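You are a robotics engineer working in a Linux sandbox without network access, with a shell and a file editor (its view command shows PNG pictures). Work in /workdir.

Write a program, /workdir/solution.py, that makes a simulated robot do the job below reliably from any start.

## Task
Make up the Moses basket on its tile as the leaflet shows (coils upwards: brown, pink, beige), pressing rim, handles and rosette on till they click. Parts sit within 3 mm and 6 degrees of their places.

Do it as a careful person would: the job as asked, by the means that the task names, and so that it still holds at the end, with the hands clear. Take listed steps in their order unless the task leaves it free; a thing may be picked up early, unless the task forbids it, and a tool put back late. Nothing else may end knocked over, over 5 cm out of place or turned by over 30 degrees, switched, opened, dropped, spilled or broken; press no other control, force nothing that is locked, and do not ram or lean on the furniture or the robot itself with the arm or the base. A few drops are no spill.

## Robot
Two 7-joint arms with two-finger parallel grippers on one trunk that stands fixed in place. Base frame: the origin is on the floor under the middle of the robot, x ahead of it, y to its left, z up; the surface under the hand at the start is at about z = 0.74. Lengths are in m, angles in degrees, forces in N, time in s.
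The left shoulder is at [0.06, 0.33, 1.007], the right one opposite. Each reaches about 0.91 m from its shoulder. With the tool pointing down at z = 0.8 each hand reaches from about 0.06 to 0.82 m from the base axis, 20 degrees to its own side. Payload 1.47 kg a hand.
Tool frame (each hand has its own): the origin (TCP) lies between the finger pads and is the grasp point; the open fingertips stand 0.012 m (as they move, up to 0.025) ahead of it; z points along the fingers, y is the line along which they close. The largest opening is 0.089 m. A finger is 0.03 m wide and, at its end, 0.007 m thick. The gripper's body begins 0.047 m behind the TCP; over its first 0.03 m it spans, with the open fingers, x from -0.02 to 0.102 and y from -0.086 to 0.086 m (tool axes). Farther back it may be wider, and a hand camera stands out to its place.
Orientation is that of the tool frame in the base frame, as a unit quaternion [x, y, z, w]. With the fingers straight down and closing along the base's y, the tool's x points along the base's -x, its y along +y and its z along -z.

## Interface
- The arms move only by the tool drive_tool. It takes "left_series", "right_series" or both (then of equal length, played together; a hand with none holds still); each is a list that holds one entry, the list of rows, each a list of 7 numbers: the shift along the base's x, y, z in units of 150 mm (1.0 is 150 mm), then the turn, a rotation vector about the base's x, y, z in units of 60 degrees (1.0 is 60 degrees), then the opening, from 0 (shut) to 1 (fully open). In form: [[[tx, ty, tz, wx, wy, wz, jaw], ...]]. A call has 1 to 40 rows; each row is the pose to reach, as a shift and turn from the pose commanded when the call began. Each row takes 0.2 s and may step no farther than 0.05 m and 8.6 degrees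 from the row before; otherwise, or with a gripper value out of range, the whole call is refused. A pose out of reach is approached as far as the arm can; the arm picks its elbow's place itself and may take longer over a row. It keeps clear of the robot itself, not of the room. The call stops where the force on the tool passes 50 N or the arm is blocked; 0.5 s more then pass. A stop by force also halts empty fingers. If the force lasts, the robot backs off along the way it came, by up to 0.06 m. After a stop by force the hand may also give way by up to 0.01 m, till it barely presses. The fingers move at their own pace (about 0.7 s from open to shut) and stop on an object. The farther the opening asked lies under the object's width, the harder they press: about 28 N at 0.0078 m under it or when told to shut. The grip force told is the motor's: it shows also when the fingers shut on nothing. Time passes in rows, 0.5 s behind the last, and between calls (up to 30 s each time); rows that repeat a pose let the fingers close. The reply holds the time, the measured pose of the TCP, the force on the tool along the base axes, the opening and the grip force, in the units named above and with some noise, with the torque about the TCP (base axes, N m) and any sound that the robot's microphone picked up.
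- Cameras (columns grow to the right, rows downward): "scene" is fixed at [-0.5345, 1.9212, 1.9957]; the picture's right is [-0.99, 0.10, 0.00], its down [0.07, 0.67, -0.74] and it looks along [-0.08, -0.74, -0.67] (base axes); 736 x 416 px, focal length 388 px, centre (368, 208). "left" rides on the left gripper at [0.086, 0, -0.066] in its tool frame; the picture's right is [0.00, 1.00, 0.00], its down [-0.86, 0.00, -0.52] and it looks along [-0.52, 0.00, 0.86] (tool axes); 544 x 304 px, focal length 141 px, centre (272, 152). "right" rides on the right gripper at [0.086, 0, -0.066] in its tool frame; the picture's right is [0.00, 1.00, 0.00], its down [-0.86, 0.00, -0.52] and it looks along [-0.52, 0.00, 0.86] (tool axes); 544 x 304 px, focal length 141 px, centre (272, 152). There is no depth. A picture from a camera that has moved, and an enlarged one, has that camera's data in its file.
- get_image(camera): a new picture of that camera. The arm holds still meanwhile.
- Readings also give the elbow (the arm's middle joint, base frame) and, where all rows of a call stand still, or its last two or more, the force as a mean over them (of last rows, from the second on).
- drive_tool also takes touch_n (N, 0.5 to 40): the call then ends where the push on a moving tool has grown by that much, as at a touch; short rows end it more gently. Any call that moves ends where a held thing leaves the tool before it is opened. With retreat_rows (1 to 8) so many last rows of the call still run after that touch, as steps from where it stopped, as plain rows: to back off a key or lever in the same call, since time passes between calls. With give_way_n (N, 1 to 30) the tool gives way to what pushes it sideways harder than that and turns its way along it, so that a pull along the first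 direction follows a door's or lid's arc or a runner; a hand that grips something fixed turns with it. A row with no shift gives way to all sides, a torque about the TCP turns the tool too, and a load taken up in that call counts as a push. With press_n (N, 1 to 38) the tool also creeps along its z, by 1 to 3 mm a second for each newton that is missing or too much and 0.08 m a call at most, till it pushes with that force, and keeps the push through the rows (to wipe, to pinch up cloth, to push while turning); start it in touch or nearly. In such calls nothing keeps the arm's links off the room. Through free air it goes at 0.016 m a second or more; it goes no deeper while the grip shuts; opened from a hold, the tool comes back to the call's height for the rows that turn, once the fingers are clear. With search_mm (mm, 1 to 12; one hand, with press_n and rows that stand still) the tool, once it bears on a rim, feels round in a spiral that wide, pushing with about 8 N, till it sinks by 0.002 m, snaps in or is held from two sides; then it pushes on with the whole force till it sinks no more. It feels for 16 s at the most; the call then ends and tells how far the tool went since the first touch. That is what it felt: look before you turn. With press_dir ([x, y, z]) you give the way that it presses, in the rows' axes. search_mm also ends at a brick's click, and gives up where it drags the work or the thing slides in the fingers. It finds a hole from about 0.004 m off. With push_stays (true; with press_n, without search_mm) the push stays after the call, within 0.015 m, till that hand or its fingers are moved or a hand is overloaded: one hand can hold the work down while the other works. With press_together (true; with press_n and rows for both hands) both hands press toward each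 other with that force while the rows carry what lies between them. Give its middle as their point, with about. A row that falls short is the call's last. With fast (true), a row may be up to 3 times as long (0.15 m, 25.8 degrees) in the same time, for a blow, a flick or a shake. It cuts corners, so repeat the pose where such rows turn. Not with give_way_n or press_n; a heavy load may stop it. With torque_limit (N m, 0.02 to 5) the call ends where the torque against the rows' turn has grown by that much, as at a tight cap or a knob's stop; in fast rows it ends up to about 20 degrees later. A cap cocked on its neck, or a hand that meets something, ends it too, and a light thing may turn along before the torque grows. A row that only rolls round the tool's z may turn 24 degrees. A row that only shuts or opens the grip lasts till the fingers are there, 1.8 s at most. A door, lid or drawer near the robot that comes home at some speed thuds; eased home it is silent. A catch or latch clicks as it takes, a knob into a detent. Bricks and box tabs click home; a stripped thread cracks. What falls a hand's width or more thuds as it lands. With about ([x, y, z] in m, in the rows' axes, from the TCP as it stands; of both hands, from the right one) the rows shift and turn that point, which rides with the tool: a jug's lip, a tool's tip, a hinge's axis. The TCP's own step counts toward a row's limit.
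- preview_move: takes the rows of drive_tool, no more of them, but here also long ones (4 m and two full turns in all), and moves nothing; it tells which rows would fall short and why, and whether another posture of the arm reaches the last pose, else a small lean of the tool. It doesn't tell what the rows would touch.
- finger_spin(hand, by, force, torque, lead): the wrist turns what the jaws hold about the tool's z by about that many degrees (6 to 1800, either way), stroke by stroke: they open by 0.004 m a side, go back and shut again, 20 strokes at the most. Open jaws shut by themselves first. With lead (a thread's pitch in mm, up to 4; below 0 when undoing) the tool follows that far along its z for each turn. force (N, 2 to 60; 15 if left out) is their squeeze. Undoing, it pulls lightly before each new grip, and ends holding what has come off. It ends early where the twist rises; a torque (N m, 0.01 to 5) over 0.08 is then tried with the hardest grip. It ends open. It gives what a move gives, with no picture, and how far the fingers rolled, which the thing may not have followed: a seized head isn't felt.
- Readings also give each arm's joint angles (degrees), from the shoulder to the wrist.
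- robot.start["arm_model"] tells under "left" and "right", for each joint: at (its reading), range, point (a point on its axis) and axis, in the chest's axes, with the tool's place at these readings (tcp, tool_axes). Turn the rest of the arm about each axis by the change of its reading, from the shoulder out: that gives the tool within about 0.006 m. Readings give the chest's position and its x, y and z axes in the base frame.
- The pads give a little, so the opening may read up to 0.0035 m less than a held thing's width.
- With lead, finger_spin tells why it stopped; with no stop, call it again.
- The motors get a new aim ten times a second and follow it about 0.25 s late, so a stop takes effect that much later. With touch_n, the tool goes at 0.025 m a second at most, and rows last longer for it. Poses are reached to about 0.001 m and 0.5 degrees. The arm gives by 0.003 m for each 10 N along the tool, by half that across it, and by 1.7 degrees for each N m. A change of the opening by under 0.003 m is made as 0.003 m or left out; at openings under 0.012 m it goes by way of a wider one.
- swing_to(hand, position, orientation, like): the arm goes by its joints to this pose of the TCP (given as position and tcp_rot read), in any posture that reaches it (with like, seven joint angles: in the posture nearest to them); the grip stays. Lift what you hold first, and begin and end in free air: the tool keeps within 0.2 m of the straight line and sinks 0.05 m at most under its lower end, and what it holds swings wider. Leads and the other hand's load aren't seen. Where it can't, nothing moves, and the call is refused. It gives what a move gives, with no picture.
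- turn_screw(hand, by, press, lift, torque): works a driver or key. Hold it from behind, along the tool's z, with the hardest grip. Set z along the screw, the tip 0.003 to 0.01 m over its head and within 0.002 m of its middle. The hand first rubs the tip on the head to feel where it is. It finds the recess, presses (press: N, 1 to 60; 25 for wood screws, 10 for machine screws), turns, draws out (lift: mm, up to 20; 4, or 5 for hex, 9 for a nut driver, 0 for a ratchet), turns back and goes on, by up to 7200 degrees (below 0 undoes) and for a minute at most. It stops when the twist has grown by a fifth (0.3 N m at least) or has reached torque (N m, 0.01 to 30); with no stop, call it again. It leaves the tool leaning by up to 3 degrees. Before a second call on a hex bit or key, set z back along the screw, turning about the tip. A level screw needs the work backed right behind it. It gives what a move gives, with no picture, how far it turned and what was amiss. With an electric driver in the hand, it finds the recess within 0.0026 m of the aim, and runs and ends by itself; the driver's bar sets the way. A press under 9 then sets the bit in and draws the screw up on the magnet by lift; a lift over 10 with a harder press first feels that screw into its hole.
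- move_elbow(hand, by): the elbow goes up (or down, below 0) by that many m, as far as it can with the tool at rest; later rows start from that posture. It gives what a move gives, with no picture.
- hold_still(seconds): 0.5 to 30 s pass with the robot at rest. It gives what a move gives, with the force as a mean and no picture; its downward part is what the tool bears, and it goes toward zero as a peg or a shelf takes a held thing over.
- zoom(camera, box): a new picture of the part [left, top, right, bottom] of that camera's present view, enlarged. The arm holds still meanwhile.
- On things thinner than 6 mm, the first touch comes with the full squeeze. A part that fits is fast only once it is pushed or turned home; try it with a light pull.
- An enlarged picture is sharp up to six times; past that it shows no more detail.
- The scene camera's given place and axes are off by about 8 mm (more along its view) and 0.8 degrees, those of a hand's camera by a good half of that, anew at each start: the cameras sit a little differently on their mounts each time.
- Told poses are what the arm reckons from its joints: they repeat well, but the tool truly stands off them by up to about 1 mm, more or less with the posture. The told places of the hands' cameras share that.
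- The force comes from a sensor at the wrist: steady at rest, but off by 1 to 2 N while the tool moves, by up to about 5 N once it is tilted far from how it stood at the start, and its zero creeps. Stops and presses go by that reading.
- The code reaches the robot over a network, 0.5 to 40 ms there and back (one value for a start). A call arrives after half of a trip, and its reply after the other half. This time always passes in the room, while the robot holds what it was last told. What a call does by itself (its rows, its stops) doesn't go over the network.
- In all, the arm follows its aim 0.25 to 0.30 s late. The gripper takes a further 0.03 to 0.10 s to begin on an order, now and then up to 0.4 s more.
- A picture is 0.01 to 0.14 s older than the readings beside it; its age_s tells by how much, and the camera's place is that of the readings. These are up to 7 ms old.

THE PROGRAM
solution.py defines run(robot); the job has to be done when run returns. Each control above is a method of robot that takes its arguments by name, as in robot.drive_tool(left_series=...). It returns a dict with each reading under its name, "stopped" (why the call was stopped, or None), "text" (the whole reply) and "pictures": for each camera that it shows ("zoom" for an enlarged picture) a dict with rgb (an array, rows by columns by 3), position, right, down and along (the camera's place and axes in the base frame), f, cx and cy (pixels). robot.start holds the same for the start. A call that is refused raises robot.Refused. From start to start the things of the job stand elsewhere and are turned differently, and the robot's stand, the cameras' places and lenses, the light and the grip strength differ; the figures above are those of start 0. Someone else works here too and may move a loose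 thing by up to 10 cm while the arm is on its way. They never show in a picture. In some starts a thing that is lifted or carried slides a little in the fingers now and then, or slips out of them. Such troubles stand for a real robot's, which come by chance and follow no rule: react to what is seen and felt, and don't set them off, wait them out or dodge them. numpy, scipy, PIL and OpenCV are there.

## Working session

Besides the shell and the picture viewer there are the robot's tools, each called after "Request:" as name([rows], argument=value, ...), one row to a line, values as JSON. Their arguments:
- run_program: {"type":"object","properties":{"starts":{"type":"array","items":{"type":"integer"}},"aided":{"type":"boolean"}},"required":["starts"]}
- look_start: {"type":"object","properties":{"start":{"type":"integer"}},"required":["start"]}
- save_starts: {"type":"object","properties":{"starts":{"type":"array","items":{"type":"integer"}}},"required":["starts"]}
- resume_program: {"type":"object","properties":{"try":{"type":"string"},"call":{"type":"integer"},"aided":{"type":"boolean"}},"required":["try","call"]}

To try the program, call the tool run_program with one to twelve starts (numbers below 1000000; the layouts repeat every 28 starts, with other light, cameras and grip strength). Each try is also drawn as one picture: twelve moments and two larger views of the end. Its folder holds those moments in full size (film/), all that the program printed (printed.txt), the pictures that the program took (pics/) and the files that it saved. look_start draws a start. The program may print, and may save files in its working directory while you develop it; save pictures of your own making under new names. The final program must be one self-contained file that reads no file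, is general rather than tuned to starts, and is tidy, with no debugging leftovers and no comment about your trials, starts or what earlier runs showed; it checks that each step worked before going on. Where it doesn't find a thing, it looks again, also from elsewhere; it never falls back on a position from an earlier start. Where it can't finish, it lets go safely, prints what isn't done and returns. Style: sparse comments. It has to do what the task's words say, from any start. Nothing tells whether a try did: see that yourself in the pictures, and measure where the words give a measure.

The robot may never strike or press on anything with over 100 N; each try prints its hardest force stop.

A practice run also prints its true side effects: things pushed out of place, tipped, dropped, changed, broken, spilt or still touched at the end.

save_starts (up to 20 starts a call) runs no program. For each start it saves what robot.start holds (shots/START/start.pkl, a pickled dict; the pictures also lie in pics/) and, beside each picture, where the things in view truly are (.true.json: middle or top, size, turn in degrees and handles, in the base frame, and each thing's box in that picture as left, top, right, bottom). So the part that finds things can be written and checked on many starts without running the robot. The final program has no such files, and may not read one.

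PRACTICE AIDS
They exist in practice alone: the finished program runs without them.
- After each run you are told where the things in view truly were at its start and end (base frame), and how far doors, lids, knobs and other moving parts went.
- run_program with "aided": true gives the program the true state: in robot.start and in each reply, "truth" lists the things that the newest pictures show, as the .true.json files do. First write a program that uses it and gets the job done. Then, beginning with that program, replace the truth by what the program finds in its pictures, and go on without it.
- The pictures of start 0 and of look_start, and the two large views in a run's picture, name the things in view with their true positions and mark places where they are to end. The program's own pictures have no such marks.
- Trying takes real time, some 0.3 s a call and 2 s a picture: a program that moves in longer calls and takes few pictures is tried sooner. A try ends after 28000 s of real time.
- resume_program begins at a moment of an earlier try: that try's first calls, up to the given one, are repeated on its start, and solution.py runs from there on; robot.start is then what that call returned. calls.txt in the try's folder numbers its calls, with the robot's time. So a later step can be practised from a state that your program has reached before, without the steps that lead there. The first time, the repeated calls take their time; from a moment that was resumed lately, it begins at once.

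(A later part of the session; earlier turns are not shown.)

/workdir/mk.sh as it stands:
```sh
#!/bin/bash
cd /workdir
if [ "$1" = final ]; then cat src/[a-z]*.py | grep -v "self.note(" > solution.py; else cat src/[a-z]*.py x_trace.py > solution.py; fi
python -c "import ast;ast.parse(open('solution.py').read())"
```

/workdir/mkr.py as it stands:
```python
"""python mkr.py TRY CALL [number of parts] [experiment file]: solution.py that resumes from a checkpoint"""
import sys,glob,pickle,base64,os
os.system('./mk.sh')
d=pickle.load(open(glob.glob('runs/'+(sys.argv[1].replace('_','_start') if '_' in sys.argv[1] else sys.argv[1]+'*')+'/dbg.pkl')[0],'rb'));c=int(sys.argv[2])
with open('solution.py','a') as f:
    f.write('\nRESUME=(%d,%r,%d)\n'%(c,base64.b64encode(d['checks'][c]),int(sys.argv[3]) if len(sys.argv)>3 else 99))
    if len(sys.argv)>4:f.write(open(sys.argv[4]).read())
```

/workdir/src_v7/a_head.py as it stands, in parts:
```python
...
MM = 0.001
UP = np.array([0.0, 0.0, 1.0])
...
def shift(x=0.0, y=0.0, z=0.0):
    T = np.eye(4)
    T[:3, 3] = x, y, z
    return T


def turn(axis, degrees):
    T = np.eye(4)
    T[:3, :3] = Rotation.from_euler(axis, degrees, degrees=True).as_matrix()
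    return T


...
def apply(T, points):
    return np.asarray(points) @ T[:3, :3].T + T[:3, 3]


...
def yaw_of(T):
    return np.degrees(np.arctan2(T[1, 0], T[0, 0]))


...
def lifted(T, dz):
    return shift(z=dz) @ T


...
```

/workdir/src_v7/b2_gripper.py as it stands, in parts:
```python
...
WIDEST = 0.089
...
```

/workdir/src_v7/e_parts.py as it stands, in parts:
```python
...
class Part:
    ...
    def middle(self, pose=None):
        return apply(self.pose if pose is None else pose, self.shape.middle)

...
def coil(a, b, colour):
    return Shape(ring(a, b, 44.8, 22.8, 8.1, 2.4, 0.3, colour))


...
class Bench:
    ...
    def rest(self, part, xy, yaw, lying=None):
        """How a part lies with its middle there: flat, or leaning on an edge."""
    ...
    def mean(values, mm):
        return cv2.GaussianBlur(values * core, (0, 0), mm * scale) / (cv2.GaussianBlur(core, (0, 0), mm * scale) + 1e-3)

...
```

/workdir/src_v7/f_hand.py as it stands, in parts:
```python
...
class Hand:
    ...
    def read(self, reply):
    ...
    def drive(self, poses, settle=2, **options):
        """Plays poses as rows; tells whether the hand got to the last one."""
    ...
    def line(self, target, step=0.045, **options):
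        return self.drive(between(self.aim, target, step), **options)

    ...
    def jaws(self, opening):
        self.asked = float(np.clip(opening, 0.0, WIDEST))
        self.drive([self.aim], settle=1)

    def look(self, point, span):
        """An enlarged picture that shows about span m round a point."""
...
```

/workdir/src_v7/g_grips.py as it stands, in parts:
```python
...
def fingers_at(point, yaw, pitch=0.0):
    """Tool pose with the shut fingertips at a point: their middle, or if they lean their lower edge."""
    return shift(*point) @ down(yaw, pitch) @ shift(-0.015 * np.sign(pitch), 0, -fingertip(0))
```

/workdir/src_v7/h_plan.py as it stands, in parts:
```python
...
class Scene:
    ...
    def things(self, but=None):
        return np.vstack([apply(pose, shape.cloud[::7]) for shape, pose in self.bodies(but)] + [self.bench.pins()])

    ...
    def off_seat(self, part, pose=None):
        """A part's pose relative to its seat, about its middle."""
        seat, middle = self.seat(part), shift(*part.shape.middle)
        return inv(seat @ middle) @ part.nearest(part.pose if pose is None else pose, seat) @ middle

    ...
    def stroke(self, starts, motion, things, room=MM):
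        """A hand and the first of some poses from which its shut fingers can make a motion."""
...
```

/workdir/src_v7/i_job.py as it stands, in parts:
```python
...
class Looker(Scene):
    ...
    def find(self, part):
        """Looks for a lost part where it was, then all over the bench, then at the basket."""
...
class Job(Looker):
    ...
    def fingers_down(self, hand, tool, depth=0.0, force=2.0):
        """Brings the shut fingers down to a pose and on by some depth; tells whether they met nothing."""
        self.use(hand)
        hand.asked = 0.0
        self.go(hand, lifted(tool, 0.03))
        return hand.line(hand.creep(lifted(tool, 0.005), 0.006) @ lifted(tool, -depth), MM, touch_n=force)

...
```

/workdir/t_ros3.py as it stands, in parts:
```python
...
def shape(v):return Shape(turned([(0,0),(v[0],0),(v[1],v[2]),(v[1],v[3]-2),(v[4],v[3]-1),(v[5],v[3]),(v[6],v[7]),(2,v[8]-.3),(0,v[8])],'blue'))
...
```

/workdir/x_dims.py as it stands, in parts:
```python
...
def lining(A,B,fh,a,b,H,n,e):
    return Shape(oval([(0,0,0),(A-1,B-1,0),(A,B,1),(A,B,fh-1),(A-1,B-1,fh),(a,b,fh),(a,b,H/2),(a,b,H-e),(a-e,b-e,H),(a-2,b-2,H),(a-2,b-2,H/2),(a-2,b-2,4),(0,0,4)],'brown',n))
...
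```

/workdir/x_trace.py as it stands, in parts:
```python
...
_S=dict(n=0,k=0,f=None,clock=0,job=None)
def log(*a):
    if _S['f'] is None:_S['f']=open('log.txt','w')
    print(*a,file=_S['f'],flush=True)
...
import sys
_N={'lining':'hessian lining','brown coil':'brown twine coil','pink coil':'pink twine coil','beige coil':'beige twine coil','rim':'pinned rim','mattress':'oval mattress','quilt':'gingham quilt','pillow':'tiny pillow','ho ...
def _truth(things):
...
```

```bash
cd /workdir && grep "^PROBE\|^  P " runs/041_start57/log.txt | grep -v "d0.5" | cut -c1-120 | head -70
```

```text
PROBE light 0 0 0 op 53.6/4.0
  P d2.0 at [ 0.   0.1 -1.8] F [ 0.3 -0.1 -0.1] T [11. 60. 10.]
  P d3.5 at [-0.3  0.  -3.7] F [-0.1  0.  -0.1] T [-10.   0.  20.]
  P d5.0 at [-0.3  0.  -4.8] F [-0.  -0.3 -0.1] T [50. 10. 10.]
  P d6.5 at [-0.3  0.2 -6.4] F [ 0.2 -0.1 -0.1] T [ 0. 30. -0.]
  P d8.0 at [ 0.6 -0.3 -8.2] F [ 0.2 -0.2 -0.1] T [10. 20. 10.]
  P d9.5 at [ 0.6 -0.3 -9.4] F [ 0.2 -0.1 -0.2] T [10. 30. 10.]
  P d11.0 at [  0.4  -0.2 -11.4] F [ 0.2 -0.3 -0.1] T [40. 40. 20.]
  P d12.5 at [  0.5  -0.2 -12.3] F [ 0.5 -0.1 -0.1] T [ 1. 70. 10.]
  P moved in hand [ 0.1 -0.  -0.2] [-0.1 -0.3 -0. ]
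PROBE light 0 1.2 0 op 53.6/3.9
  P d2.0 at [ 0.3  0.8 -1.8] F [ 0.2 -0.   0.1] T [10. 40. -0.]
  P d3.5 at [ 0.6  0.8 -3.6] F [-0.  -0.3  0. ] T [70.  9.  0.]
  P d5.0 at [ 0.4  1.1 -4.7] F [ 0.2 -0.2 -0.1] T [40. 30. -0.]
  P d6.5 at [ 0.1  0.9 -6.7] F [ 0.1  0.1 -0.2] T [-10.  10.  -0.]
  P d8.0 at [ 0.3  1.2 -7.7] F [-0.1  0.  -0.1] T [ 10. -10.   0.]
  P d9.5 at [ 0.2  1.3 -9.3] F [-0.1  0.1 -0. ] T [-0.  0. 10.]
  P d11.0 at [  0.    1.3 -10.7] F [-0.2  0.1 -0.1] T [-10. -40. -10.]
  P d12.5 at [  0.1   1.1 -12.5] F [0. 0. 0.] T [  0.  10. -10.]
  P moved in hand [ 0.1 -0.  -0.2] [-0.1 -0.3 -0. ]
PROBE light 0 -1.2 0 op 53.6/3.8
  P d2.0 at [-0.4 -1.3 -1.9] F [-0.1  0.1  0.2] T [-30. -10.  10.]
  P d3.5 at [-0.4 -1.2 -3.4] F [-0.1  0.2  0.2] T [-40.   0. -10.]
  P d5.0 at [-0.3 -0.7 -5.1] F [-0.1  0.   0.2] T [-20.  10.  -0.]
  P d6.5 at [-0.5 -1.  -6.1] F [-0.  -0.1  0.2] T [-10.  10.  10.]
  P d8.0 at [-0.4 -0.6 -7.9] F [-0.  -0.2  0.1] T [10. 10. -0.]
  P d9.5 at [-0.5 -0.7 -9.6] F [-0.1 -0.1  0.5] T [ -0. -10.  10.]
  P d11.0 at [  0.2  -1.4 -10.5] F [-0.4  0.   0.5] T [-20. -40.   0.]
  P d12.5 at [ -0.4  -0.4 -12.2] F [-0.5  0.   1.4] T [ 10. -30.  10.]
  P moved in hand [ 0.1 -0.  -0.1] [-0.1 -1.6  0.1]
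PROBE light 1.2 0 0 op 53.6/3.9
  P d2.0 at [ 1.2  0.9 -1.8] F [ 0.2 -0.2 -0.1] T [ 30.  20. -10.]
  P d3.5 at [ 0.9  0.9 -3.2] F [ 0.2 -0.2  0. ] T [ 30.  20. -10.]
  P d5.0 at [ 1.   1.1 -4.8] F [ 0.3 -0.1  0.1] T [  0.  50. -10.]
  P d6.5 at [ 1.1  0.8 -5.9] F [-0.   0.   0.2] T [-0.  0. 10.]
  P d8.0 at [ 1.8  0.7 -7.5] F [-0.4  0.2  2. ] T [ 10. -10.  10.]
  P d9.5 at [ 1.4  0.  -9.3] F [-0.8 -0.6 -0.4] T [-20.  30. -30.]
  P d11.0 at [  1.2   0.1 -11.1] F [ 0.1 -0.5  0.1] T [ 20.  20. -20.]
  P d12.5 at [  1.3  -0.2 -12.7] F [-0.2 -0.7  0.5] T [ 10. -10. -20.]
  P moved in hand [ 0.1 -0.1 -1.3] [-0.  -0.   0.2]
PROBE light -1.2 0 0 op 53.6/4.3
  P d2.0 at [-1.4  0.5 -1.8] F [ 0.1 -0.  -0.2] T [ 10.  -0. -10.]
  P d3.5 at [-1.2  0.6 -3.5] F [ 0.1 -0.   0. ] T [10. -0.  0.]
  P d5.0 at [-1.6  0.6 -4.4] F [ 0.3 -0.6  0.7] T [  0.  10. -10.]
  P d6.5 at [-1.2  0.8 -6.3] F [ 0.2 -0.3  0.2] T [40. 10. -0.]
  P d8.0 at [-1.2  0.5 -7.4] F [ 0.2 -0.4  0.9] T [ -0. -20. -10.]
  P d9.5 at [-1.3  0.3 -9.5] F [ 0.1 -0.   0. ] T [-10.   0.  10.]
  P d11.0 at [ -1.1   0.4 -10.6] F [ 0.3 -0.3  0.7] T [-20. -10.   0.]
  P d12.5 at [ -1.    0.4 -11.1] F [ 0.9 -1.1  3.4] T [-80. -10.  30.]
  P moved in hand [ 0.5  0.  -1.8] [ 0.  -3.8  0.1]
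PROBE firm 0 0 0 op 53.6/18.3
  P d2.0 at [-0.3  0.5 -1.2] F [-0.3  0.5  0.9] T [ 30.  50. -20.]
  P d3.5 at [-0.6  0.5 -2.6] F [-0.2  0.2  1.6] T [ 20.  80. -10.]
  P d5.0 at [-0.3 -0.1 -3.7] F [-0.  -0.2  2.6] T [ 0. 70. -0.]
  P d6.5 at [-0.5  0.1 -4.7] F [-0.4  0.2  2.4] T [ 31. 150. -10.]
  P d8.0 at [-0.5  0.2 -6. ] F [ 0.3 -0.3  4.2] T [  1. 130.  20.]
  P moved in hand [-0.4 -0.1 -0.4] [0.1 1.5 0.2]
PROBE firm 0 1.2 0 op 53.6/18.4
  P d2.0 at [-0.3  1.1 -1.5] F [-0.2 -0.4  1. ] T [-31.  29.  10.]
  P d3.5 at [-0.4  0.8 -3.1] F [-0.2 -0.2  1.1] T [-20.  -0.  10.]
  P d5.0 at [-0.5  0.9 -4.5] F [ 0.3 -0.8  3.1] T [-111.   48.   20.]
  P d6.5 at [-0.4  0.5 -6.2] F [ 0.4 -1.3  2.4] T [-80.   8.  10.]
  P d8.0 at [-0.4  0.7 -7.4] F [-0.4 -1.   0.8] T [10. 10. -0.]
  P d9.5 at [-0.1  0.9 -9.4] F [-0.6 -0.6  0.6] T [-61.  29.  10.]
  P d11.0 at [ -0.2   0.2 -10.8] F [-0.3 -0.5  0.2] T [-20.  10.  10.]
  P d12.5 at [ -0.    0.3 -12.7] F [-0.3 -0.7  0.5] T [-0. 20. 20.]
  P moved in hand [-0.8  0.6  3.2] [ 0.   0.7 -1.1]
PROBE firm 0 -1.2 0 op 53.6/18.1
  P d2.0 at [ 0.4 -1.5 -1.7] F [-0.1 -0.  -0.4] T [-10.  -0.   0.]
  P d3.5 at [ 0.3 -1.4 -3.3] F [0.  0.  0.3] T [39. 31. -0.]
```

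```bash
cd /workdir && cat > t_probe.py <<'E'
import sys,glob,re
import numpy as np
for f in sorted(glob.glob('runs/%s_*/log.txt'%sys.argv[1])):
    print(f)
    for blk in open(f).read().split('PROBE ')[1:]:
        if sys.argv[2] not in blk[:20]:continue
        L=blk.split('\n');P=[l for l in L if l.startswith('  P d')]
        num=lambda s:np.array(re.findall(r'-?\d+\.?\d*',s),float)
        V=np.array([num(l) for l in P]);tr=[l for l in L if 'TRUE' in l and 'lining' in l]
        held=[l for l in L if 'held off' in l][:1]
        print(' ',L[0][:16].ljust(17),'at',V[:3,1:3].mean(0).round(1),'Fz',' '.join('%.1f'%v for v in V[:,6]),'|',[l for l in L if 'moved in' in l][0][17:],'lining moved' if tr else '')
E
python t_probe.py 041 light; grep -B12 -m1 "^PROBE" runs/041_start55/log.txt | cut -c1-170
```

```text
runs/041_start55/log.txt
  light 0 0 0 op 5  at [0.7 0.4] Fz 0.3 0.7 0.8 1.6 2.0 1.7 1.7 1.8 0.1 |  [-1.   0.  -0.3] [ 0.2 10.2 -0.2] lining moved
  light 0 1.2 0 op  at [0.  1.4] Fz -0.1 -0.0 -0.1 -0.0 0.2 -0.2 -0.0 -0.1 -0.1 |  [-0.2  0.  -0.3] [ 0.   0.6 -0. ] 
  light 0 -1.2 0 o  at [ 0.5 -1.1] Fz 0.3 0.1 0.5 -0.0 -0.0 0.1 0.4 -0.0 -0.0 |  [-0.2  0.   0. ] [-0.   0.6 -0.1] 
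  light 1.2 0 0 op  at [1.9 0.7] Fz 0.3 0.5 0.5 0.8 0.4 1.7 2.1 1.4 1.4 |  [-0.7  0.1 -3.2] [-0.1  3.4 -0.5] 
  light -1.2 0 0 o  at [-1.1 -0.1] Fz 0.1 0.2 0.1 0.0 0.0 0.2 0.0 0.0 0.2 |  [-0.1 -0.  -0.4] [-0.  -0.1  0. ] 
runs/041_start56/log.txt
  light 0 0 0 op 5  at [0.1 0.1] Fz -0.1 0.0 0.1 -0.0 0.1 -0.0 0.0 -0.1 -0.0 |  [ 0.1 -0.   0. ] [-0.1 -0.3 -0.1] 
  light 0 1.2 0 op  at [0.4 1.2] Fz 0.1 0.1 0.0 0.1 -0.1 -0.1 0.0 1.5 4.1 |  [ 0.1 -0.1 -0. ] [-0.1 -0.2 -0.1] lining moved
  light 0 -1.2 0 o  at [-0.2 -1.4] Fz 2.6 3.8 |  [0.  0.  0.1] [-0.1 -0.1 -0.1] lining moved
  light 1.2 0 0 op  at [0.9 0.3] Fz 0.0 -0.1 1.0 2.6 5.4 |  [-0.1 -0.1 -0.1] [-0.1 -0.   0.1] lining moved
  light -1.2 0 0 o  at [-2.  0.] Fz 0.8 0.2 0.4 0.9 2.1 2.2 2.2 2.3 3.8 |  [ 0.5 -0.  -0.3] [ 0.  -2.3 -0.3] lining moved
runs/041_start57/log.txt
  light 0 0 0 op 5  at [-0.1 -0. ] Fz 0.0 -0.1 -0.1 -0.1 -0.1 -0.1 -0.2 -0.1 -0.1 |  [ 0.1 -0.  -0.2] [-0.1 -0.3 -0. ] 
  light 0 1.2 0 op  at [0.4 0.7] Fz 0.0 0.1 0.0 -0.1 -0.2 -0.1 -0.0 -0.1 0.0 |  [ 0.1 -0.  -0.2] [-0.1 -0.3 -0. ] 
  light 0 -1.2 0 o  at [-0.5 -1.3] Fz 0.2 0.2 0.2 0.2 0.2 0.1 0.5 0.5 1.4 |  [ 0.1 -0.  -0.1] [-0.1 -1.6  0.1] lining moved
  light 1.2 0 0 op  at [1.1 0.8] Fz 0.0 -0.1 0.0 0.1 0.2 2.0 -0.4 0.1 0.5 |  [ 0.1 -0.1 -1.3] [-0.  -0.   0.2] lining moved
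  light -1.2 0 0 o  at [-1.3  0.5] Fz -0.1 -0.2 0.0 0.7 0.2 0.9 0.0 0.7 3.4 |  [ 0.5  0.  -1.8] [ 0.  -3.8  0.1] lining moved
runs/041_start64/log.txt
  light 0 0 0 op 5  at [ 0.2 -0.4] Fz 0.0 0.1 0.1 0.0 0.1 0.3 0.0 0.4 1.3 |  [-0.2 -0.  -0.4] [-0.  -0.1  0.1] 
  light 0 1.2 0 op  at [0.6 1. ] Fz 1.1 0.0 1.8 1.4 4.1 |  [-0.8 -0.2  1.6] [-0.2  2.2 -0.1] lining moved
  light 0 -1.2 0 o  at [-0.1 -0.7] Fz 1.1 2.1 2.4 3.3 3.9 |  [-0.5  0.2  0.8] [ 0.3  0.8 -0.7] lining moved
  light 1.2 0 0 op  at [ 1.  -0.1] Fz 0.3 0.2 0.0 1.3 -0.2 0.1 4.2 |  [-0.2 -0.2 -0.4] [ 0.4 -0.6  0.3] lining moved
  light -1.2 0 0 o  at [-1.5  0.3] Fz 1.6 1.1 2.3 1.1 0.5 0.9 0.9 0.6 0.7 |  [-0.  0. -0.] [ 0. -0. -0.] 
   held off by [ 1.   -0.19  0.2 ] [ 0.31 -0.16  0.46]
     #111 196.0s drive r 4 {'touch_n': 5} [ 360.8 -315.   779.3] F [ 0.3 -0.1 -0.1] op 53.7/8.1  
     #112 197.3s drive r 4  [ 360.5 -315.3  794.1] F [ 0.2  0.1 -0.2] op 53.7/8.2  
     #113 203.0s drive r 25  [549.1 -29.3 836.4] F [0.1 0.  0.1] op 53.7/8.4  
     #114 204.3s drive r 4  [550.  -29.5 829.4] F [0.1 0.  0.1] op 53.7/8.2  
   fit036 gauge (549.4 -31.4 806.6 y-89.4 t0.4) d [0.12 0.04 0.26] [ 0.02 -0.18 -0.05] q 0.87
   fit037 gauge (549.4 -31.4 806.7 y-89.4 t0.4) d [0.01 0.   0.02] [-0.01 -0.    0.01] q 0.87
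   held off by [ 1.04 -0.22 -0.06] [0.32 0.02 0.52]
   fit038 drift (549.1 -31.0 759.3 y-89.1 t0.0) d [ 0.94 -0.28 -0.  ] [-0.   0.   0.7] q 0.94
     #117 206.0s drive r 4  [549.1 -29.9 825.9] F [ 0.2 -0.3  0.1] op 53.7/8.0  
     #118 207.3s drive r 4  [549.3 -30.9 822.6] F [0.4 0.  0. ] op 53.7/7.6  
     #119 208.6s drive r 4  [549.3 -30.8 822.7] F [ 0.3  0.  -0.1] op 53.7/7.7  
PROBE light 0 0 0 op 53.7/7.7
```

```bash
cd /workdir && cat > x_wedge.py <<'E'

def _tr():
    t=_S['true'];return t.get('brown twine coil'),t.get('hessian lining')
def experiment(j):
    part=j.parts[1];j.find(part)
    seat,top,off=j.seat(part),part.shape.high[2],j.off_seat(part)
    rise,out,yaw=max((apply(off@turn('z',yaw),(.06,0,0))[2],.061,yaw) for yaw in(0,180))
    point=apply(seat@turn('z',yaw),(out,0,top+rise))
    hand,tool=j.stroke([fingers_at(point,yaw_of(seat)+yaw+a) for a in(180,0)],shift(z=-rise),j.things(part),.3*MM)
    j.fingers_down(hand,tool,.008,3)
    def say(tag):
        hand.look(part.middle(),.12);log('X',tag,(hand.pose[:3,3]*1000).round(1),hand.force,np.array(hand.reply['right_ft_torque']),*_tr())
    say('touch')
    outwards=(tool[:3,3]-hand.chain.shoulder)*(1,1,0);slant=UP+.33*outwards/np.linalg.norm(outwards);z0=hand.pose[2,3]
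    for k in range(8):
        if hand.force[2]>12 or hand.pose[2,3]<z0-.006:break
        hand.line(shift(*-2*MM*slant)@hand.aim,MM,settle=3);say('step')
    for k in range(2):hand.rest(3);say('hold')
    A=hand.aim;ey=(seat@turn('z',yaw))[:3,1];ex=(seat@turn('z',yaw))[:3,0]
    for k in range(2):
        hand.drive([shift(*ey*s*MM)@A for s in(1,2,3,3,2,1,0,-1,-2,-3,-3,-2,-1,0)]);say('wiggle y')
    hand.drive([shift(*ex*s*MM)@A for s in(1,2,3,3,3)]);say('out')
    hand.drive([shift(*ex*s*MM)@A for s in(2,1,0,-1,-2,-2)]);say('in')
    hand.line(lifted(A,.05),.004);hand.jaws(WIDEST);say('end')
E
python mkr.py 040_63 186 1 x_wedge.py
```

```text
(no output)
```

Request:
resume_program(try="040_start63", call=186, aided=true)

```text
start 63: the program ran to its end; ended at 418 s after 45 calls; force stops 0; side effects: none; picture: runs/042_start63/film.png
truly, at the start (base frame, m): hessian lining middle [0.534, 0.271, 0.769], turned -74.0 degrees; brown twine coil middle [0.461, -0.227, 0.751], turned 179.0 degrees; pink twine coil middle [0.625, 0.195, 0.753], turned -90.0 degrees; beige twine coil middle [0.678, -0.204, 0.753], turned 70.0 degrees; oval mattress middle [0.72, 0.185, 0.758], turned 141.0 degrees; tiny pillow middle [0.664, 0.299, 0.754], turned -134.0 degrees; gingham quilt middle [0.757, -0.063, 0.753], turned -156.0 degrees; gingham hood middle [0.576, -0.284, 0.765], turned -25.0 degrees; pinned rim middle [0.701, 0.071, 0.756], turned 45.0 degrees; twine handle middle [0.364, 0.119, 0.743], turned 25.0 degrees; twine handle middle [0.47, -0.311, 0.749], turned 177.0 degrees; small marble tile middle [0.55, 0.02, 0.756], turned -90.0 degrees; green project board middle [0.635, 0.02, 0.747], turned -90.0 degrees
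truly, at the end (base frame, m): hessian lining middle [0.55, 0.022, 0.778], turned -90.0 degrees; brown twine coil middle [0.549, 0.022, 0.768], turned 90.0 degrees; pink twine coil middle [0.625, 0.196, 0.753], turned -90.0 degrees; beige twine coil middle [0.678, -0.203, 0.753], turned 70.0 degrees; oval mattress middle [0.72, 0.186, 0.758], turned 141.0 degrees; tiny pillow middle [0.664, 0.3, 0.754], turned -134.0 degrees; gingham quilt middle [0.757, -0.062, 0.753], turned -156.0 degrees; gingham hood middle [0.576, -0.283, 0.765], turned -25.0 degrees; pinned rim middle [0.701, 0.072, 0.756], turned 45.0 degrees; twine handle middle [0.364, 0.119, 0.743], turned 25.0 degrees; twine handle middle [0.47, -0.31, 0.749], turned -177.0 degrees; small marble tile middle [0.55, 0.021, 0.756], turned -90.0 degrees; green project board middle [0.635, 0.021, 0.747], turned -90.0 degrees; moses leaflet middle [0.903, 0.039, 0.873], turned -91.0 degrees
```

```bash
cd /workdir
grep "^X\|HUNT" runs/042_start63/log.txt | cut -c1-200
```

```text
  HUNT brown coil (549.5 21.6 784.9 y-89.5 t8.5) [549.6   22.24 788.93] true [550.  22. 790.  91.   9.]
X touch [550.2 -38.7 825.9] [ 0.1 -0.1  0.6] [-0.01  0.03 -0.01] [550.  22. 790.  91.   9.] [550.  21. 778. -89.   0.]
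X step [549.8 -38.5 825.8] [-0.2 -0.2  3.5] [ 0.01  0.01 -0.01] [550.  22. 790.  90.   9.] [550.  22. 779. -90.   0.]
X step [549.7 -38.8 825.6] [0.3 0.1 5.8] [ 0.03  0.01 -0.01] [550.  22. 790.  90.   9.] [550.  22. 779. -90.   0.]
X step [549.7 -38.8 825.4] [ 0.3 -0.5  8.5] [0.04 0.01 0.01] [550.  22. 790.  90.   8.] [550.  22. 779. -90.   0.]
X step [549.7 -38.8 825.1] [-0.3 -1.  10.2] [0.05 0.   0.  ] [550.  22. 791.  90.   8.] [550.  22. 779. -90.   0.]
X step [549.7 -39.1 824.8] [ 0.1 -0.7 12.5] [ 0.12 -0.01 -0.01] [550.  22. 791.  90.   7.] [550.  22. 779. -90.   0.]
X hold [549.5 -39.2 824. ] [ 0.5 -0.6 11.4] [ 0.08  0.   -0.01] [550.  22. 793.  90.   4.] [550.  22. 779. -90.   0.]
X hold [549.5 -39.4 823.3] [ 0.5 -0.6 10.5] [ 0.1  -0.02 -0.01] [550.  22. 794.  90.   1.] [550.  22. 779. -90.   0.]
X wiggle y [549.1 -39.4 822.9] [-0.3 -0.9 10.2] [0.11 0.03 0.  ] [549.  22. 795.  90.   0.] [550.  22. 779. -90.   0.]
X wiggle y [548.8 -39.7 822.6] [-0.5 -1.  10.6] [ 0.11  0.04 -0.02] [549.  22. 795.  90.   1.] [549.  22. 779. -90.   0.]
X out [548.6 -42.  822.2] [ 0.1  0.1 10. ] [ 0.08  0.02 -0.01] [549.  20. 798.  90.   5.] [549.  21. 781. -90.   4.]
X in [549.2 -39.1 822.5] [-1.2 -3.1 10. ] [0.03 0.04 0.01] [549.  23. 795.  90.   1.] [550.  22. 778. -90.   0.]
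X end [547.1 -40.2 866.1] [-0.1  0.5 -0.1] [-0.05 -0.02  0.  ] [549.  22. 768.  90.   0.] [550.  22. 778. -90.   0.]
```

```bash
cd /workdir && for s in 55 56 57 64; do echo "## $s"; awk '/PROBE light/,/PROBE firm 0 1.2/' runs/041_start$s/log.txt | grep "^PROBE\|TRUE hess\|moved in" | cut -c1-90; done; grep -n "def off_seat" -A6 src/h_plan.py; grep -n "def seat" -A8 src/h_plan.py;  grep -n "def fitters" -A12 src/h_plan.py
```

```text
## 55
PROBE light 0 0 0 op 53.7/7.7
  P moved in hand [-1.   0.  -0.3] [ 0.2 10.2 -0.2]
   TRUE hessian lining [550. -31. 781.  91.   1.]
   TRUE hessian lining [550. -30. 778.  89.   0.]
PROBE light 0 1.2 0 op 53.7/7.5
  P moved in hand [-0.2  0.  -0.3] [ 0.   0.6 -0. ]
PROBE light 0 -1.2 0 op 53.7/8.1
  P moved in hand [-0.2  0.   0. ] [-0.   0.6 -0.1]
PROBE light 1.2 0 0 op 53.7/8.0
  P moved in hand [-0.7  0.1 -3.2] [-0.1  3.4 -0.5]
PROBE light -1.2 0 0 op 53.7/7.4
  P moved in hand [-0.1 -0.  -0.4] [-0.  -0.1  0. ]
PROBE firm 0 0 0 op 53.7/26.5
  P moved in hand [-0.1  0.  -0.1] [ 0.  -0.4  0. ]
   TRUE hessian lining [549. -31. 789.  90.   1.]
   TRUE hessian lining [550. -33. 785.  87.   1.]
   TRUE hessian lining [551. -33. 783.  87.   1.]
PROBE firm 0 1.2 0 op 53.7/26.8
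## 56
PROBE light 0 0 0 op 53.6/8.2
  P moved in hand [ 0.1 -0.   0. ] [-0.1 -0.3 -0.1]
PROBE light 0 1.2 0 op 53.6/8.7
  P moved in hand [ 0.1 -0.1 -0. ] [-0.1 -0.2 -0.1]
   TRUE hessian lining [ 549. -130.  780.   90.    0.]
   TRUE hessian lining [ 550. -130.  796.   90.    0.]
   TRUE hessian lining [ 548. -130.  795.   90.    1.]
   TRUE hessian lining [ 547. -130.  793.   90.    1.]
   TRUE hessian lining [ 547. -130.  783.   90.    1.]
PROBE light 0 -1.2 0 op 53.6/8.0
   TRUE hessian lining [ 547. -129.  783.   90.    3.]
  P moved in hand [0.  0.  0.1] [-0.1 -0.1 -0.1]
   TRUE hessian lining [ 547. -130.  785.   90.    3.]
   TRUE hessian lining [ 548. -130.  790.   90.    3.]
   TRUE hessian lining [ 549. -130.  787.   90.    3.]
   TRUE hessian lining [ 549. -130.  784.   90.    3.]
PROBE light 1.2 0 0 op 53.6/8.0
   TRUE hessian lining [ 549. -130.  782.   90.    3.]
  P moved in hand [-0.1 -0.1 -0.1] [-0.1 -0.   0.1]
   TRUE hessian lining [ 549. -130.  790.   90.    1.]
   TRUE hessian lining [ 549. -130.  778.   90.    0.]
PROBE light -1.2 0 0 op 53.6/7.8
  P moved in hand [ 0.5 -0.  -0.3] [ 0.  -2.3 -0.3]
   TRUE hessian lining [ 549. -129.  780.   90.    2.]
   TRUE hessian lining [ 549. -129.  797.   90.    0.]
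   TRUE hessian lining [ 549. -130.  797.   90.    2.]
   TRUE hessian lining [ 549. -129.  794.   91.    2.]
   TRUE hessian lining [ 549. -129.  791.   91.    2.]
PROBE firm 0 0 0 op 53.6/26.9
   TRUE hessian lining [ 549. -129.  789.   91.    2.]
   TRUE hessian lining [ 549. -129.  786.   91.    2.]
   TRUE hessian lining [ 549. -130.  783.   91.    2.]
   TRUE hessian lining [ 549. -130.  780.   91.    2.]
  P moved in hand [ 0.1  0.1 -1.2] [ 0.   1.  -0.3]
   TRUE hessian lining [ 549. -130.  797.   91.    2.]
   TRUE hessian lining [ 549. -130.  795.   91.    1.]
   TRUE hessian lining [ 550. -129.  792.   91.    1.]
PROBE firm 0 1.2 0 op 53.6/26.6
## 57
PROBE light 0 0 0 op 53.6/4.0
  P moved in hand [ 0.1 -0.  -0.2] [-0.1 -0.3 -0. ]
PROBE light 0 1.2 0 op 53.6/3.9
  P moved in hand [ 0.1 -0.  -0.2] [-0.1 -0.3 -0. ]
PROBE light 0 -1.2 0 op 53.6/3.8
  P moved in hand [ 0.1 -0.  -0.1] [-0.1 -1.6  0.1]
   TRUE hessian lining [ 600. -129.  782.  -90.    0.]
   TRUE hessian lining [ 600. -129.  798.  -90.    0.]
   TRUE hessian lining [ 600. -131.  794.  -89.    1.]
   TRUE hessian lining [ 601. -131.  791.  -89.    1.]
PROBE light 1.2 0 0 op 53.6/3.9
   TRUE hessian lining [ 601. -131.  789.  -89.    1.]
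   TRUE hessian lining [ 601. -131.  786.  -89.    0.]
   TRUE hessian lining [ 602. -131.  784.  -89.    0.]
   TRUE hessian lining [ 601. -131.  780.  -89.    1.]
  P moved in hand [ 0.1 -0.1 -1.3] [-0.  -0.   0.2]
   TRUE hessian lining [ 601. -130.  798.  -89.    0.]
   TRUE hessian lining [ 600. -129.  796.  -90.    1.]
   TRUE hessian lining [ 601. -128.  793.  -90.    1.]
PROBE light -1.2 0 0 op 53.6/4.3
   TRUE hessian lining [ 601. -128.  791.  -90.    1.]
   TRUE hessian lining [ 601. -129.  789.  -90.    1.]
   TRUE hessian lining [ 601. -129.  787.  -90.    2.]
   TRUE hessian lining [ 601. -129.  778.  -90.    0.]
  P moved in hand [ 0.5  0.  -1.8] [ 0.  -3.8  0.1]
   TRUE hessian lining [ 601. -129.  781.  -90.    1.]
   TRUE hessian lining [ 602. -129.  783.  -91.    1.]
   TRUE hessian lining [ 606. -129.  783.  -90.   10.]
   TRUE hessian lining [ 606. -131.  782.  -90.   10.]
PROBE firm 0 0 0 op 53.6/18.3
  P moved in hand [-0.4 -0.1 -0.4] [0.1 1.5 0.2]
   TRUE hessian lining [ 600. -131.  778.  -91.    0.]
PROBE firm 0 1.2 0 op 53.6/18.4
## 64
PROBE light 0 0 0 op 53.5/4.1
  P moved in hand [-0.2 -0.  -0.4] [-0.  -0.1  0.1]
PROBE light 0 1.2 0 op 53.5/3.9
  P moved in hand [-0.8 -0.2  1.6] [-0.2  2.2 -0.1]
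   TRUE hessian lining [ 601. -179.  781.   90.    1.]
   TRUE hessian lining [ 605. -177.  783.   90.   11.]
PROBE light 0 -1.2 0 op 53.5/3.9
  P moved in hand [-0.5  0.2  0.8] [ 0.3  0.8 -0.7]
   TRUE hessian lining [ 602. -181.  782.   88.    4.]
PROBE light 1.2 0 0 op 53.5/4.5
   TRUE hessian lining [ 601. -180.  779.   89.    2.]
  P moved in hand [-0.2 -0.2 -0.4] [ 0.4 -0.6  0.3]
   TRUE hessian lining [ 601. -180.  790.   90.    1.]
   TRUE hessian lining [ 601. -180.  778.   90.    0.]
PROBE light -1.2 0 0 op 53.5/3.7
  P moved in hand [-0.  0. -0.] [ 0. -0. -0.]
PROBE firm 0 0 0 op 53.5/18.1
  P moved in hand [-0.2  0.1  0.4] [ 0.  -0.1  0.2]
PROBE firm 0 1.2 0 op 53.5/18.5
62:    def off_seat(self, part, pose=None):
63-        """A part's pose relative to its seat, about its middle."""
64-        seat, middle = self.seat(part), shift(*part.shape.middle)
65-        return inv(seat @ middle) @ part.nearest(part.pose if pose is None else pose, seat) @ middle
66-
67-    def fitters(self, part):
68-        tool = self.seat(part) @ fitting_grips(part)[0].tool
56:    def seat(self, part):
57-        """Where a part goes; one that has yet to click stands a little proud."""
58-        lining = self.parts[0]
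59-        seat = (lining.pose if lining.placed and part is not lining else self.bench.tile) @ part.seat
60-        return lifted(seat, PROUD) if part.click and not part.clicked else seat
61-
62-    def off_seat(self, part, pose=None):
63-        """A part's pose relative to its seat, about its middle."""
64-        seat, middle = self.seat(part), shift(*part.shape.middle)
67:    def fitters(self, part):
68-        tool = self.seat(part) @ fitting_grips(part)[0].tool
69-        return [hand for hand in self.hands if hand.reaches(tool, lifted(tool, 0.07))]
70-
71-    def takers(self, part):
72-        """Hands and grips that lead to the seat, a handle's by way of the other hand."""
73-        fitters = self.fitters(part)
74-        ways = [(hand, grip) for hand in fitters for grip in fitting_grips(part)]
75-        if part.shape is HANDLE:
76-            ways += [(hand, PASSING_GRIP) for hand in self.hands[::-1] if set(fitters) - {hand}]
77-        return ways
78-
79-    def direct(self, part, pose, takers, things, room=3 * MM):
```

```bash
cd /workdir && sed -n 140,300p src/e_parts.py
```

```text
def ramp(values, low, high):
    return np.clip((values - low) / (high - low), 0, 1)


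def evidence(picture, colour):
    """How much each pixel looks like a colour, and how little like the ground round such a part."""
    shade = tone(cv2.GaussianBlur(picture.rgb, (0, 0), 1.0), 1.0) - picture.cast
    light, red, blue = np.moveaxis(shade, -1, 0)
    pink = ramp(red + 0.55 * blue, 0.07, 0.15)
    green = ramp(-red, 0.02, 0.11)
    warmth = red - blue + 0.3 * (np.log(140) - light)
    warm = ramp(warmth, 0.22, 0.38) * (1 - pink) * (1 - green)
    like = {'green': green * ramp(-blue, 0.03, 0.09),
            'blue': ramp(blue - red, 0.04, 0.14) * ramp(blue, -0.08, -0.02),
            'pink': ramp(red + 0.55 * blue, 0.1, 0.3),
            'gingham': pink,
            'ribbed': np.minimum(pink + 0.8 * warm, 1),
            'white': (1 - green) * (1 - pink) * (1 - ramp(warmth, 0.3, 0.45)),
            'beige': warm * (1 - 0.5 * ramp(warmth, 0.6, 0.8)),
            'brown': warm * ramp(warmth, 0.25, 0.6),
            'twine': warm}[colour]
    both = np.stack([like, 1 - green if colour == 'white' else like], -1)
    return np.where(picture.finger_mask()[..., None], UNSEEN, both).astype(np.float32)


def tinted(picture, part, bench):
    """For a white part: the picture with the tile and the table painted green, but for what stands out on them.

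    The mattress stands out by its stripes, the pillow by being lighter than what is round it.
    """
    if part.colour != 'white' or not part.bedding:
        return picture
    if part.name in picture.tints:
        return picture.tints[part.name]
    eye = picture.camera[:3, 3]
    pixels = np.moveaxis(np.indices(picture.size[::-1])[::-1], 0, -1)
    rays = np.dstack([(pixels - picture.centre) / picture.f, np.ones(pixels.shape[:2])]) @ picture.camera[:3, :3].T
    off_board = False
    for _, slab_ in bench.slabs():
        ranges = (eye[2] - slab_[2, 3]) / np.maximum(-rays[..., 2:], 0.1)
        off_board |= np.abs(bench.height(eye + ranges * rays) - bench.board[2, 3]) > MM
    scale = picture.f * MM / np.median(ranges)
    pale = evidence(picture, 'white')[..., 0]
    core = cv2.erode((pale > 0.8).astype(np.float32), np.ones((3, 3)))
    light = tone(cv2.GaussianBlur(picture.rgb, (0, 0), 0.5 * scale), 1.0)[..., 0]

    def mean(values, mm):
        return cv2.GaussianBlur(values * core, (0, 0), mm * scale) / (cv2.GaussianBlur(core, (0, 0), mm * scale) + 1e-3)

    if part.name == 'pillow':
        cue = ramp(mean(light, 1.0) - mean(light, 10), 0.03, 0.1)
        cue = cv2.dilate(cue, cv2.getStructuringElement(cv2.MORPH_ELLIPSE, (2 * int(scale + 0.5) + 1,) * 2))
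    else:
        cue = ramp(np.sqrt(mean((light - mean(light, 1.7)) ** 2, 2.2)), 0.04, 0.06)
    share = (off_board * pale * (1 - cue))[..., None]
    green = np.exp(np.log(100) + np.array([-0.19 + picture.cast[1], 0, -0.17 + picture.cast[2]])) - 8
    painted = picture.tints[part.name] = copy.copy(picture)
    painted.rgb = (picture.rgb * (1 - share) + green * share).astype(np.float32)
    return painted


def on_plane(picture, points, z):
    """Where the rays to some points meet a level plane."""
    eye = picture.camera[:3, 3]
    return eye[:2] + (points[:, :2] - eye[:2]) * (eye[2] - z) / (eye[2] - points[:, 2:])


def plan_view(picture, image, centre, half, z, cell):
    """Evidence as maps of a level plane, indexed [x, y], and the place of their first cell."""
    x, y = (c + cell * np.arange(-int(h / cell), int(h / cell) + 1) for c, h in zip(centre, half))
    uv = picture.project(np.stack(np.broadcast_arrays(x[:, None], y[None], z), -1))
    maps = np.where(picture.inside(uv)[..., None], picture.sample(uv, image), UNSEEN)
    return maps.astype(np.float32), np.array([x[0], y[0]])


def stencil(xy, cell):
    """Weights for a silhouette and, negative, for a band round it, and the place of their first cell."""
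    corner = xy.min(0) - 6 * cell
    cells = np.round((xy - corner) / cell).astype(int)
    inside = np.zeros(cells.max(0) + 7, np.uint8)
    inside[cells[:, 0], cells[:, 1]] = 1
    away = cv2.distanceTransform(1 - inside, cv2.DIST_L2, 3) * cell
    band = (away > 1.1 * MM) & (away < 5 * MM)
    return np.stack([inside / inside.sum(), band / -band.sum()], -1).astype(np.float32), corner


def spot(part, picture, bench, count=3):
    """The likeliest poses of a part in a picture, as (score, pose), best first."""
    image, shape = evidence(tinted(picture, part, bench), part.colour), part.shape
    z = bench.board[2, 3] + np.ptp(apply(part.lying, shape.points)[:, 2]) / 2
    low, high = picture.ground(z)
    cell = (2 if shape.radius > 0.03 else 1.5) * MM
    maps, corner = plan_view(picture, image, (low + high) / 2, (high - low) / 2 + shape.radius + 0.015, z, cell)
    yaws = np.arange(0, {HANDLE: 360, RIM: 180, ROSETTE: 1}.get(shape, part.period), 15)
    best = np.zeros(maps.shape[:2], np.float32)
    for yaw in yaws:
        weights, start = stencil(apply(turn('z', yaw) @ part.lying, shape.cloud - shape.middle)[:, :2], cell)
        scores = cv2.matchTemplate(maps, weights, cv2.TM_CCORR)
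        i, j = np.round(-start / cell).astype(int)
        window = best[i:i + scores.shape[0], j:j + scores.shape[1]]
        np.maximum(window, scores, out=window)
    peaks = np.argwhere((best == ndimage.maximum_filter(best, int(0.8 * shape.radius / cell))) & (best > 0.2))
    peaks = corner + cell * peaks[np.argsort(-best[peaks[:, 0], peaks[:, 1]])]
    found = []
    for xy in peaks[bench.holds(peaks)][:count]:
        maps, first = plan_view(picture, image, xy, (shape.radius + 0.07,) * 2, z, MM)

        def slide(xy, yaw, reach):
            weights, start = stencil(on_plane(picture, apply(bench.rest(part, xy, yaw), shape.cloud), z), MM)
            low = np.round((start - first) / MM).astype(int) - reach
            high = low + weights.shape[:2] + 2 * reach
            if min(low) < 0 or (high > maps.shape[:2]).any():
                return 0.0, xy, yaw
            scores = cv2.matchTemplate(maps[low[0]:high[0], low[1]:high[1]], weights, cv2.TM_CCORR)
            _, score, _, at = cv2.minMaxLoc(scores)
            return score, xy + first + (low + at[::-1]) * MM - start, yaw

        score, at, yaw = max((slide(xy, yaw, 14) for yaw in yaws), key=lambda r: r[0])
        for step in (6, 2):
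            score, at, yaw = max((slide(at, yaw + d, 5) for d in (0, -step, step)), key=lambda r: r[0])
        found.append((score, bench.rest(part, at, yaw)))
    return sorted(found, key=lambda r: -r[0])


def rim_way(rim, pictures):
    """The rim's pose, or that turned about, by which has light where the pins at its two ends should be."""
    def light(pose):
        tips = apply(pose, [(x * MM, y * MM, 0.0117) for x, y in RIM_PINS if abs(x) > 20])
        return sum(np.log(p.sample(p.project(tips)[None], cv2.blur(p.rgb, (3, 3))) + 8).sum() for p in pictures)

    return max((rim, rim @ turn('z', 180)), key=light)


def pearl(rosette, pictures):
    """How much pictures bear out (up to 1) or belie (down to -1) that the rosette's pale pearl is at its top."""
    t, votes = np.linspace(0, 2 * np.pi, 12, endpoint=False), []
    for picture in pictures:
        way = picture.camera[:3, 3] - rosette[:3, 3]
        facing = rosette[:3, 2] @ way / np.linalg.norm(way)
        if abs(facing) > 0.35:
            rounds = np.array([np.c_[r * np.cos(t), r * np.sin(t), 0 * t + 11.5 * (facing > 0)] for r in (0.8, 4.2)])
            blue = picture.sample(picture.project(apply(rosette, rounds * MM)), evidence(picture, 'blue'))
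            middle, round_it = blue[..., 0].mean(1)
            votes.append(round_it * (1 - 2 * middle if facing > 0 else middle - 1))
    return sum(votes) / max(len(votes), 1)


def footprint(shape, pose):
    return cv2.convexHull((apply(pose, shape.points)[:, :2] / MM).astype(np.float32))


def overlap(one, two):
    return cv2.intersectConvexConvex(one, two)[0] > 0.25 * min(cv2.contourArea(one), cv2.contourArea(two))


def sort_out(parts, pictures, bench, taken):
    """Gives each part the pose that explains the pictures best, no two on the same spot."""
    seen, choices = {}, [(0.0, [], list(taken))]
    for part in parts:
        if part.shape not in seen:
```

```bash
cd /workdir && grep -h "STOP" runs/0[34]*/log.txt | sed 's/.*STOP //; s/row [0-9]*/row N/; s/(\(left\|right\) hand)//' | cut -c1-110 | sort | uniq -c | sort -rn | head; echo; grep -B1 -h "slipped out" runs/031_*/log.txt runs/040_*/log.txt | grep "^     #" | sed 's/\[[^]]*\] F/F/' | cut -c1-200
```

```text
   2354 stopped in row N : the force on the tool changed by as much as was asked; the commanded pose now lies on the r
     96 stopped in row N : the held thing left the tool; the commanded pose is now the measured one 
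     16 stopped in row N : it sank and bears again, or is held from two sides; the commanded pose is now the measured 
      3 stopped in row N : the held thing left the tool; the commanded pose is now the measured one ['heard: thud']
      3 stopped in row N : the held thing left the tool; the commanded pose is now the measured one ['heard: snap']

     #88 164.9s drive r 22  F [ 0.3  0.1 -0.2] op 41.6/0.0 STOP stopped in row 15 (right hand): the held thing left the tool; the commanded pose is now the measured one 
     #558 861.9s drive r 9  F [-0.2  0.2 -0.3] op 25.6/0.0 STOP stopped in row 9 (right hand): the held thing left the tool; the commanded pose is now the measured one 
     #138 230.5s drive l 4  F [-0.1 -0.4  0.3] op 53.7/0.2 STOP stopped in row 2 (left hand): the held thing left the tool; the commanded pose is now the measured one 
     #418 662.6s drive l 37  F [-0.5  0.2  0.8] op 25.7/0.0 STOP stopped in row 13 (left hand): the held thing left the tool; the commanded pose is now the measured one ['heard: thud']
     #113 205.2s drive r 16  F [ 0.   0.1 -0.4] op 50.4/0.0 STOP stopped in row 6 (right hand): the held thing left the tool; the commanded pose is now the measured one 
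     #92 171.6s drive l 12 {'touch_n': 2.0} F [ 0.4 -0.4  0.5] op 41.8/0.2 STOP stopped in row 11 (left hand): the force on the tool changed by as much as was asked; the commanded pose now lies on the
     #438 709.4s drive r 22  F [ 0.6 -0.3 -0.1] op 0.0/22.9 STOP stopped in row 11 (right hand): the held thing left the tool; the commanded pose is now the measured one 
     #567 938.7s drive r 11  F [ 0.9 -0.5  0.1] op 25.5/0.1 STOP stopped in row 4 (right hand): the held thing left the tool; the commanded pose is now the measured one 
     #291 456.3s drive l 4  F [ 0.   0.2 -0.2] op 32.7/0.1 STOP stopped in row 4 (left hand): the held thing left the tool; the commanded pose is now the measured one 
     #513 860.9s drive r 3  F [ 0.4 -0.1 -0.5] op 42.3/0.3  
     #1126 1662.5s drive r 3  F [ 0.5 -0.4 -0.6] op 42.3/0.1  
     #576 933.8s drive l 17  F [-0.4 -1.2 -0.8] op 6.8/0.2 STOP stopped in row 12 (left hand): the held thing left the tool; the commanded pose is now the measured one ['heard: thud']
```

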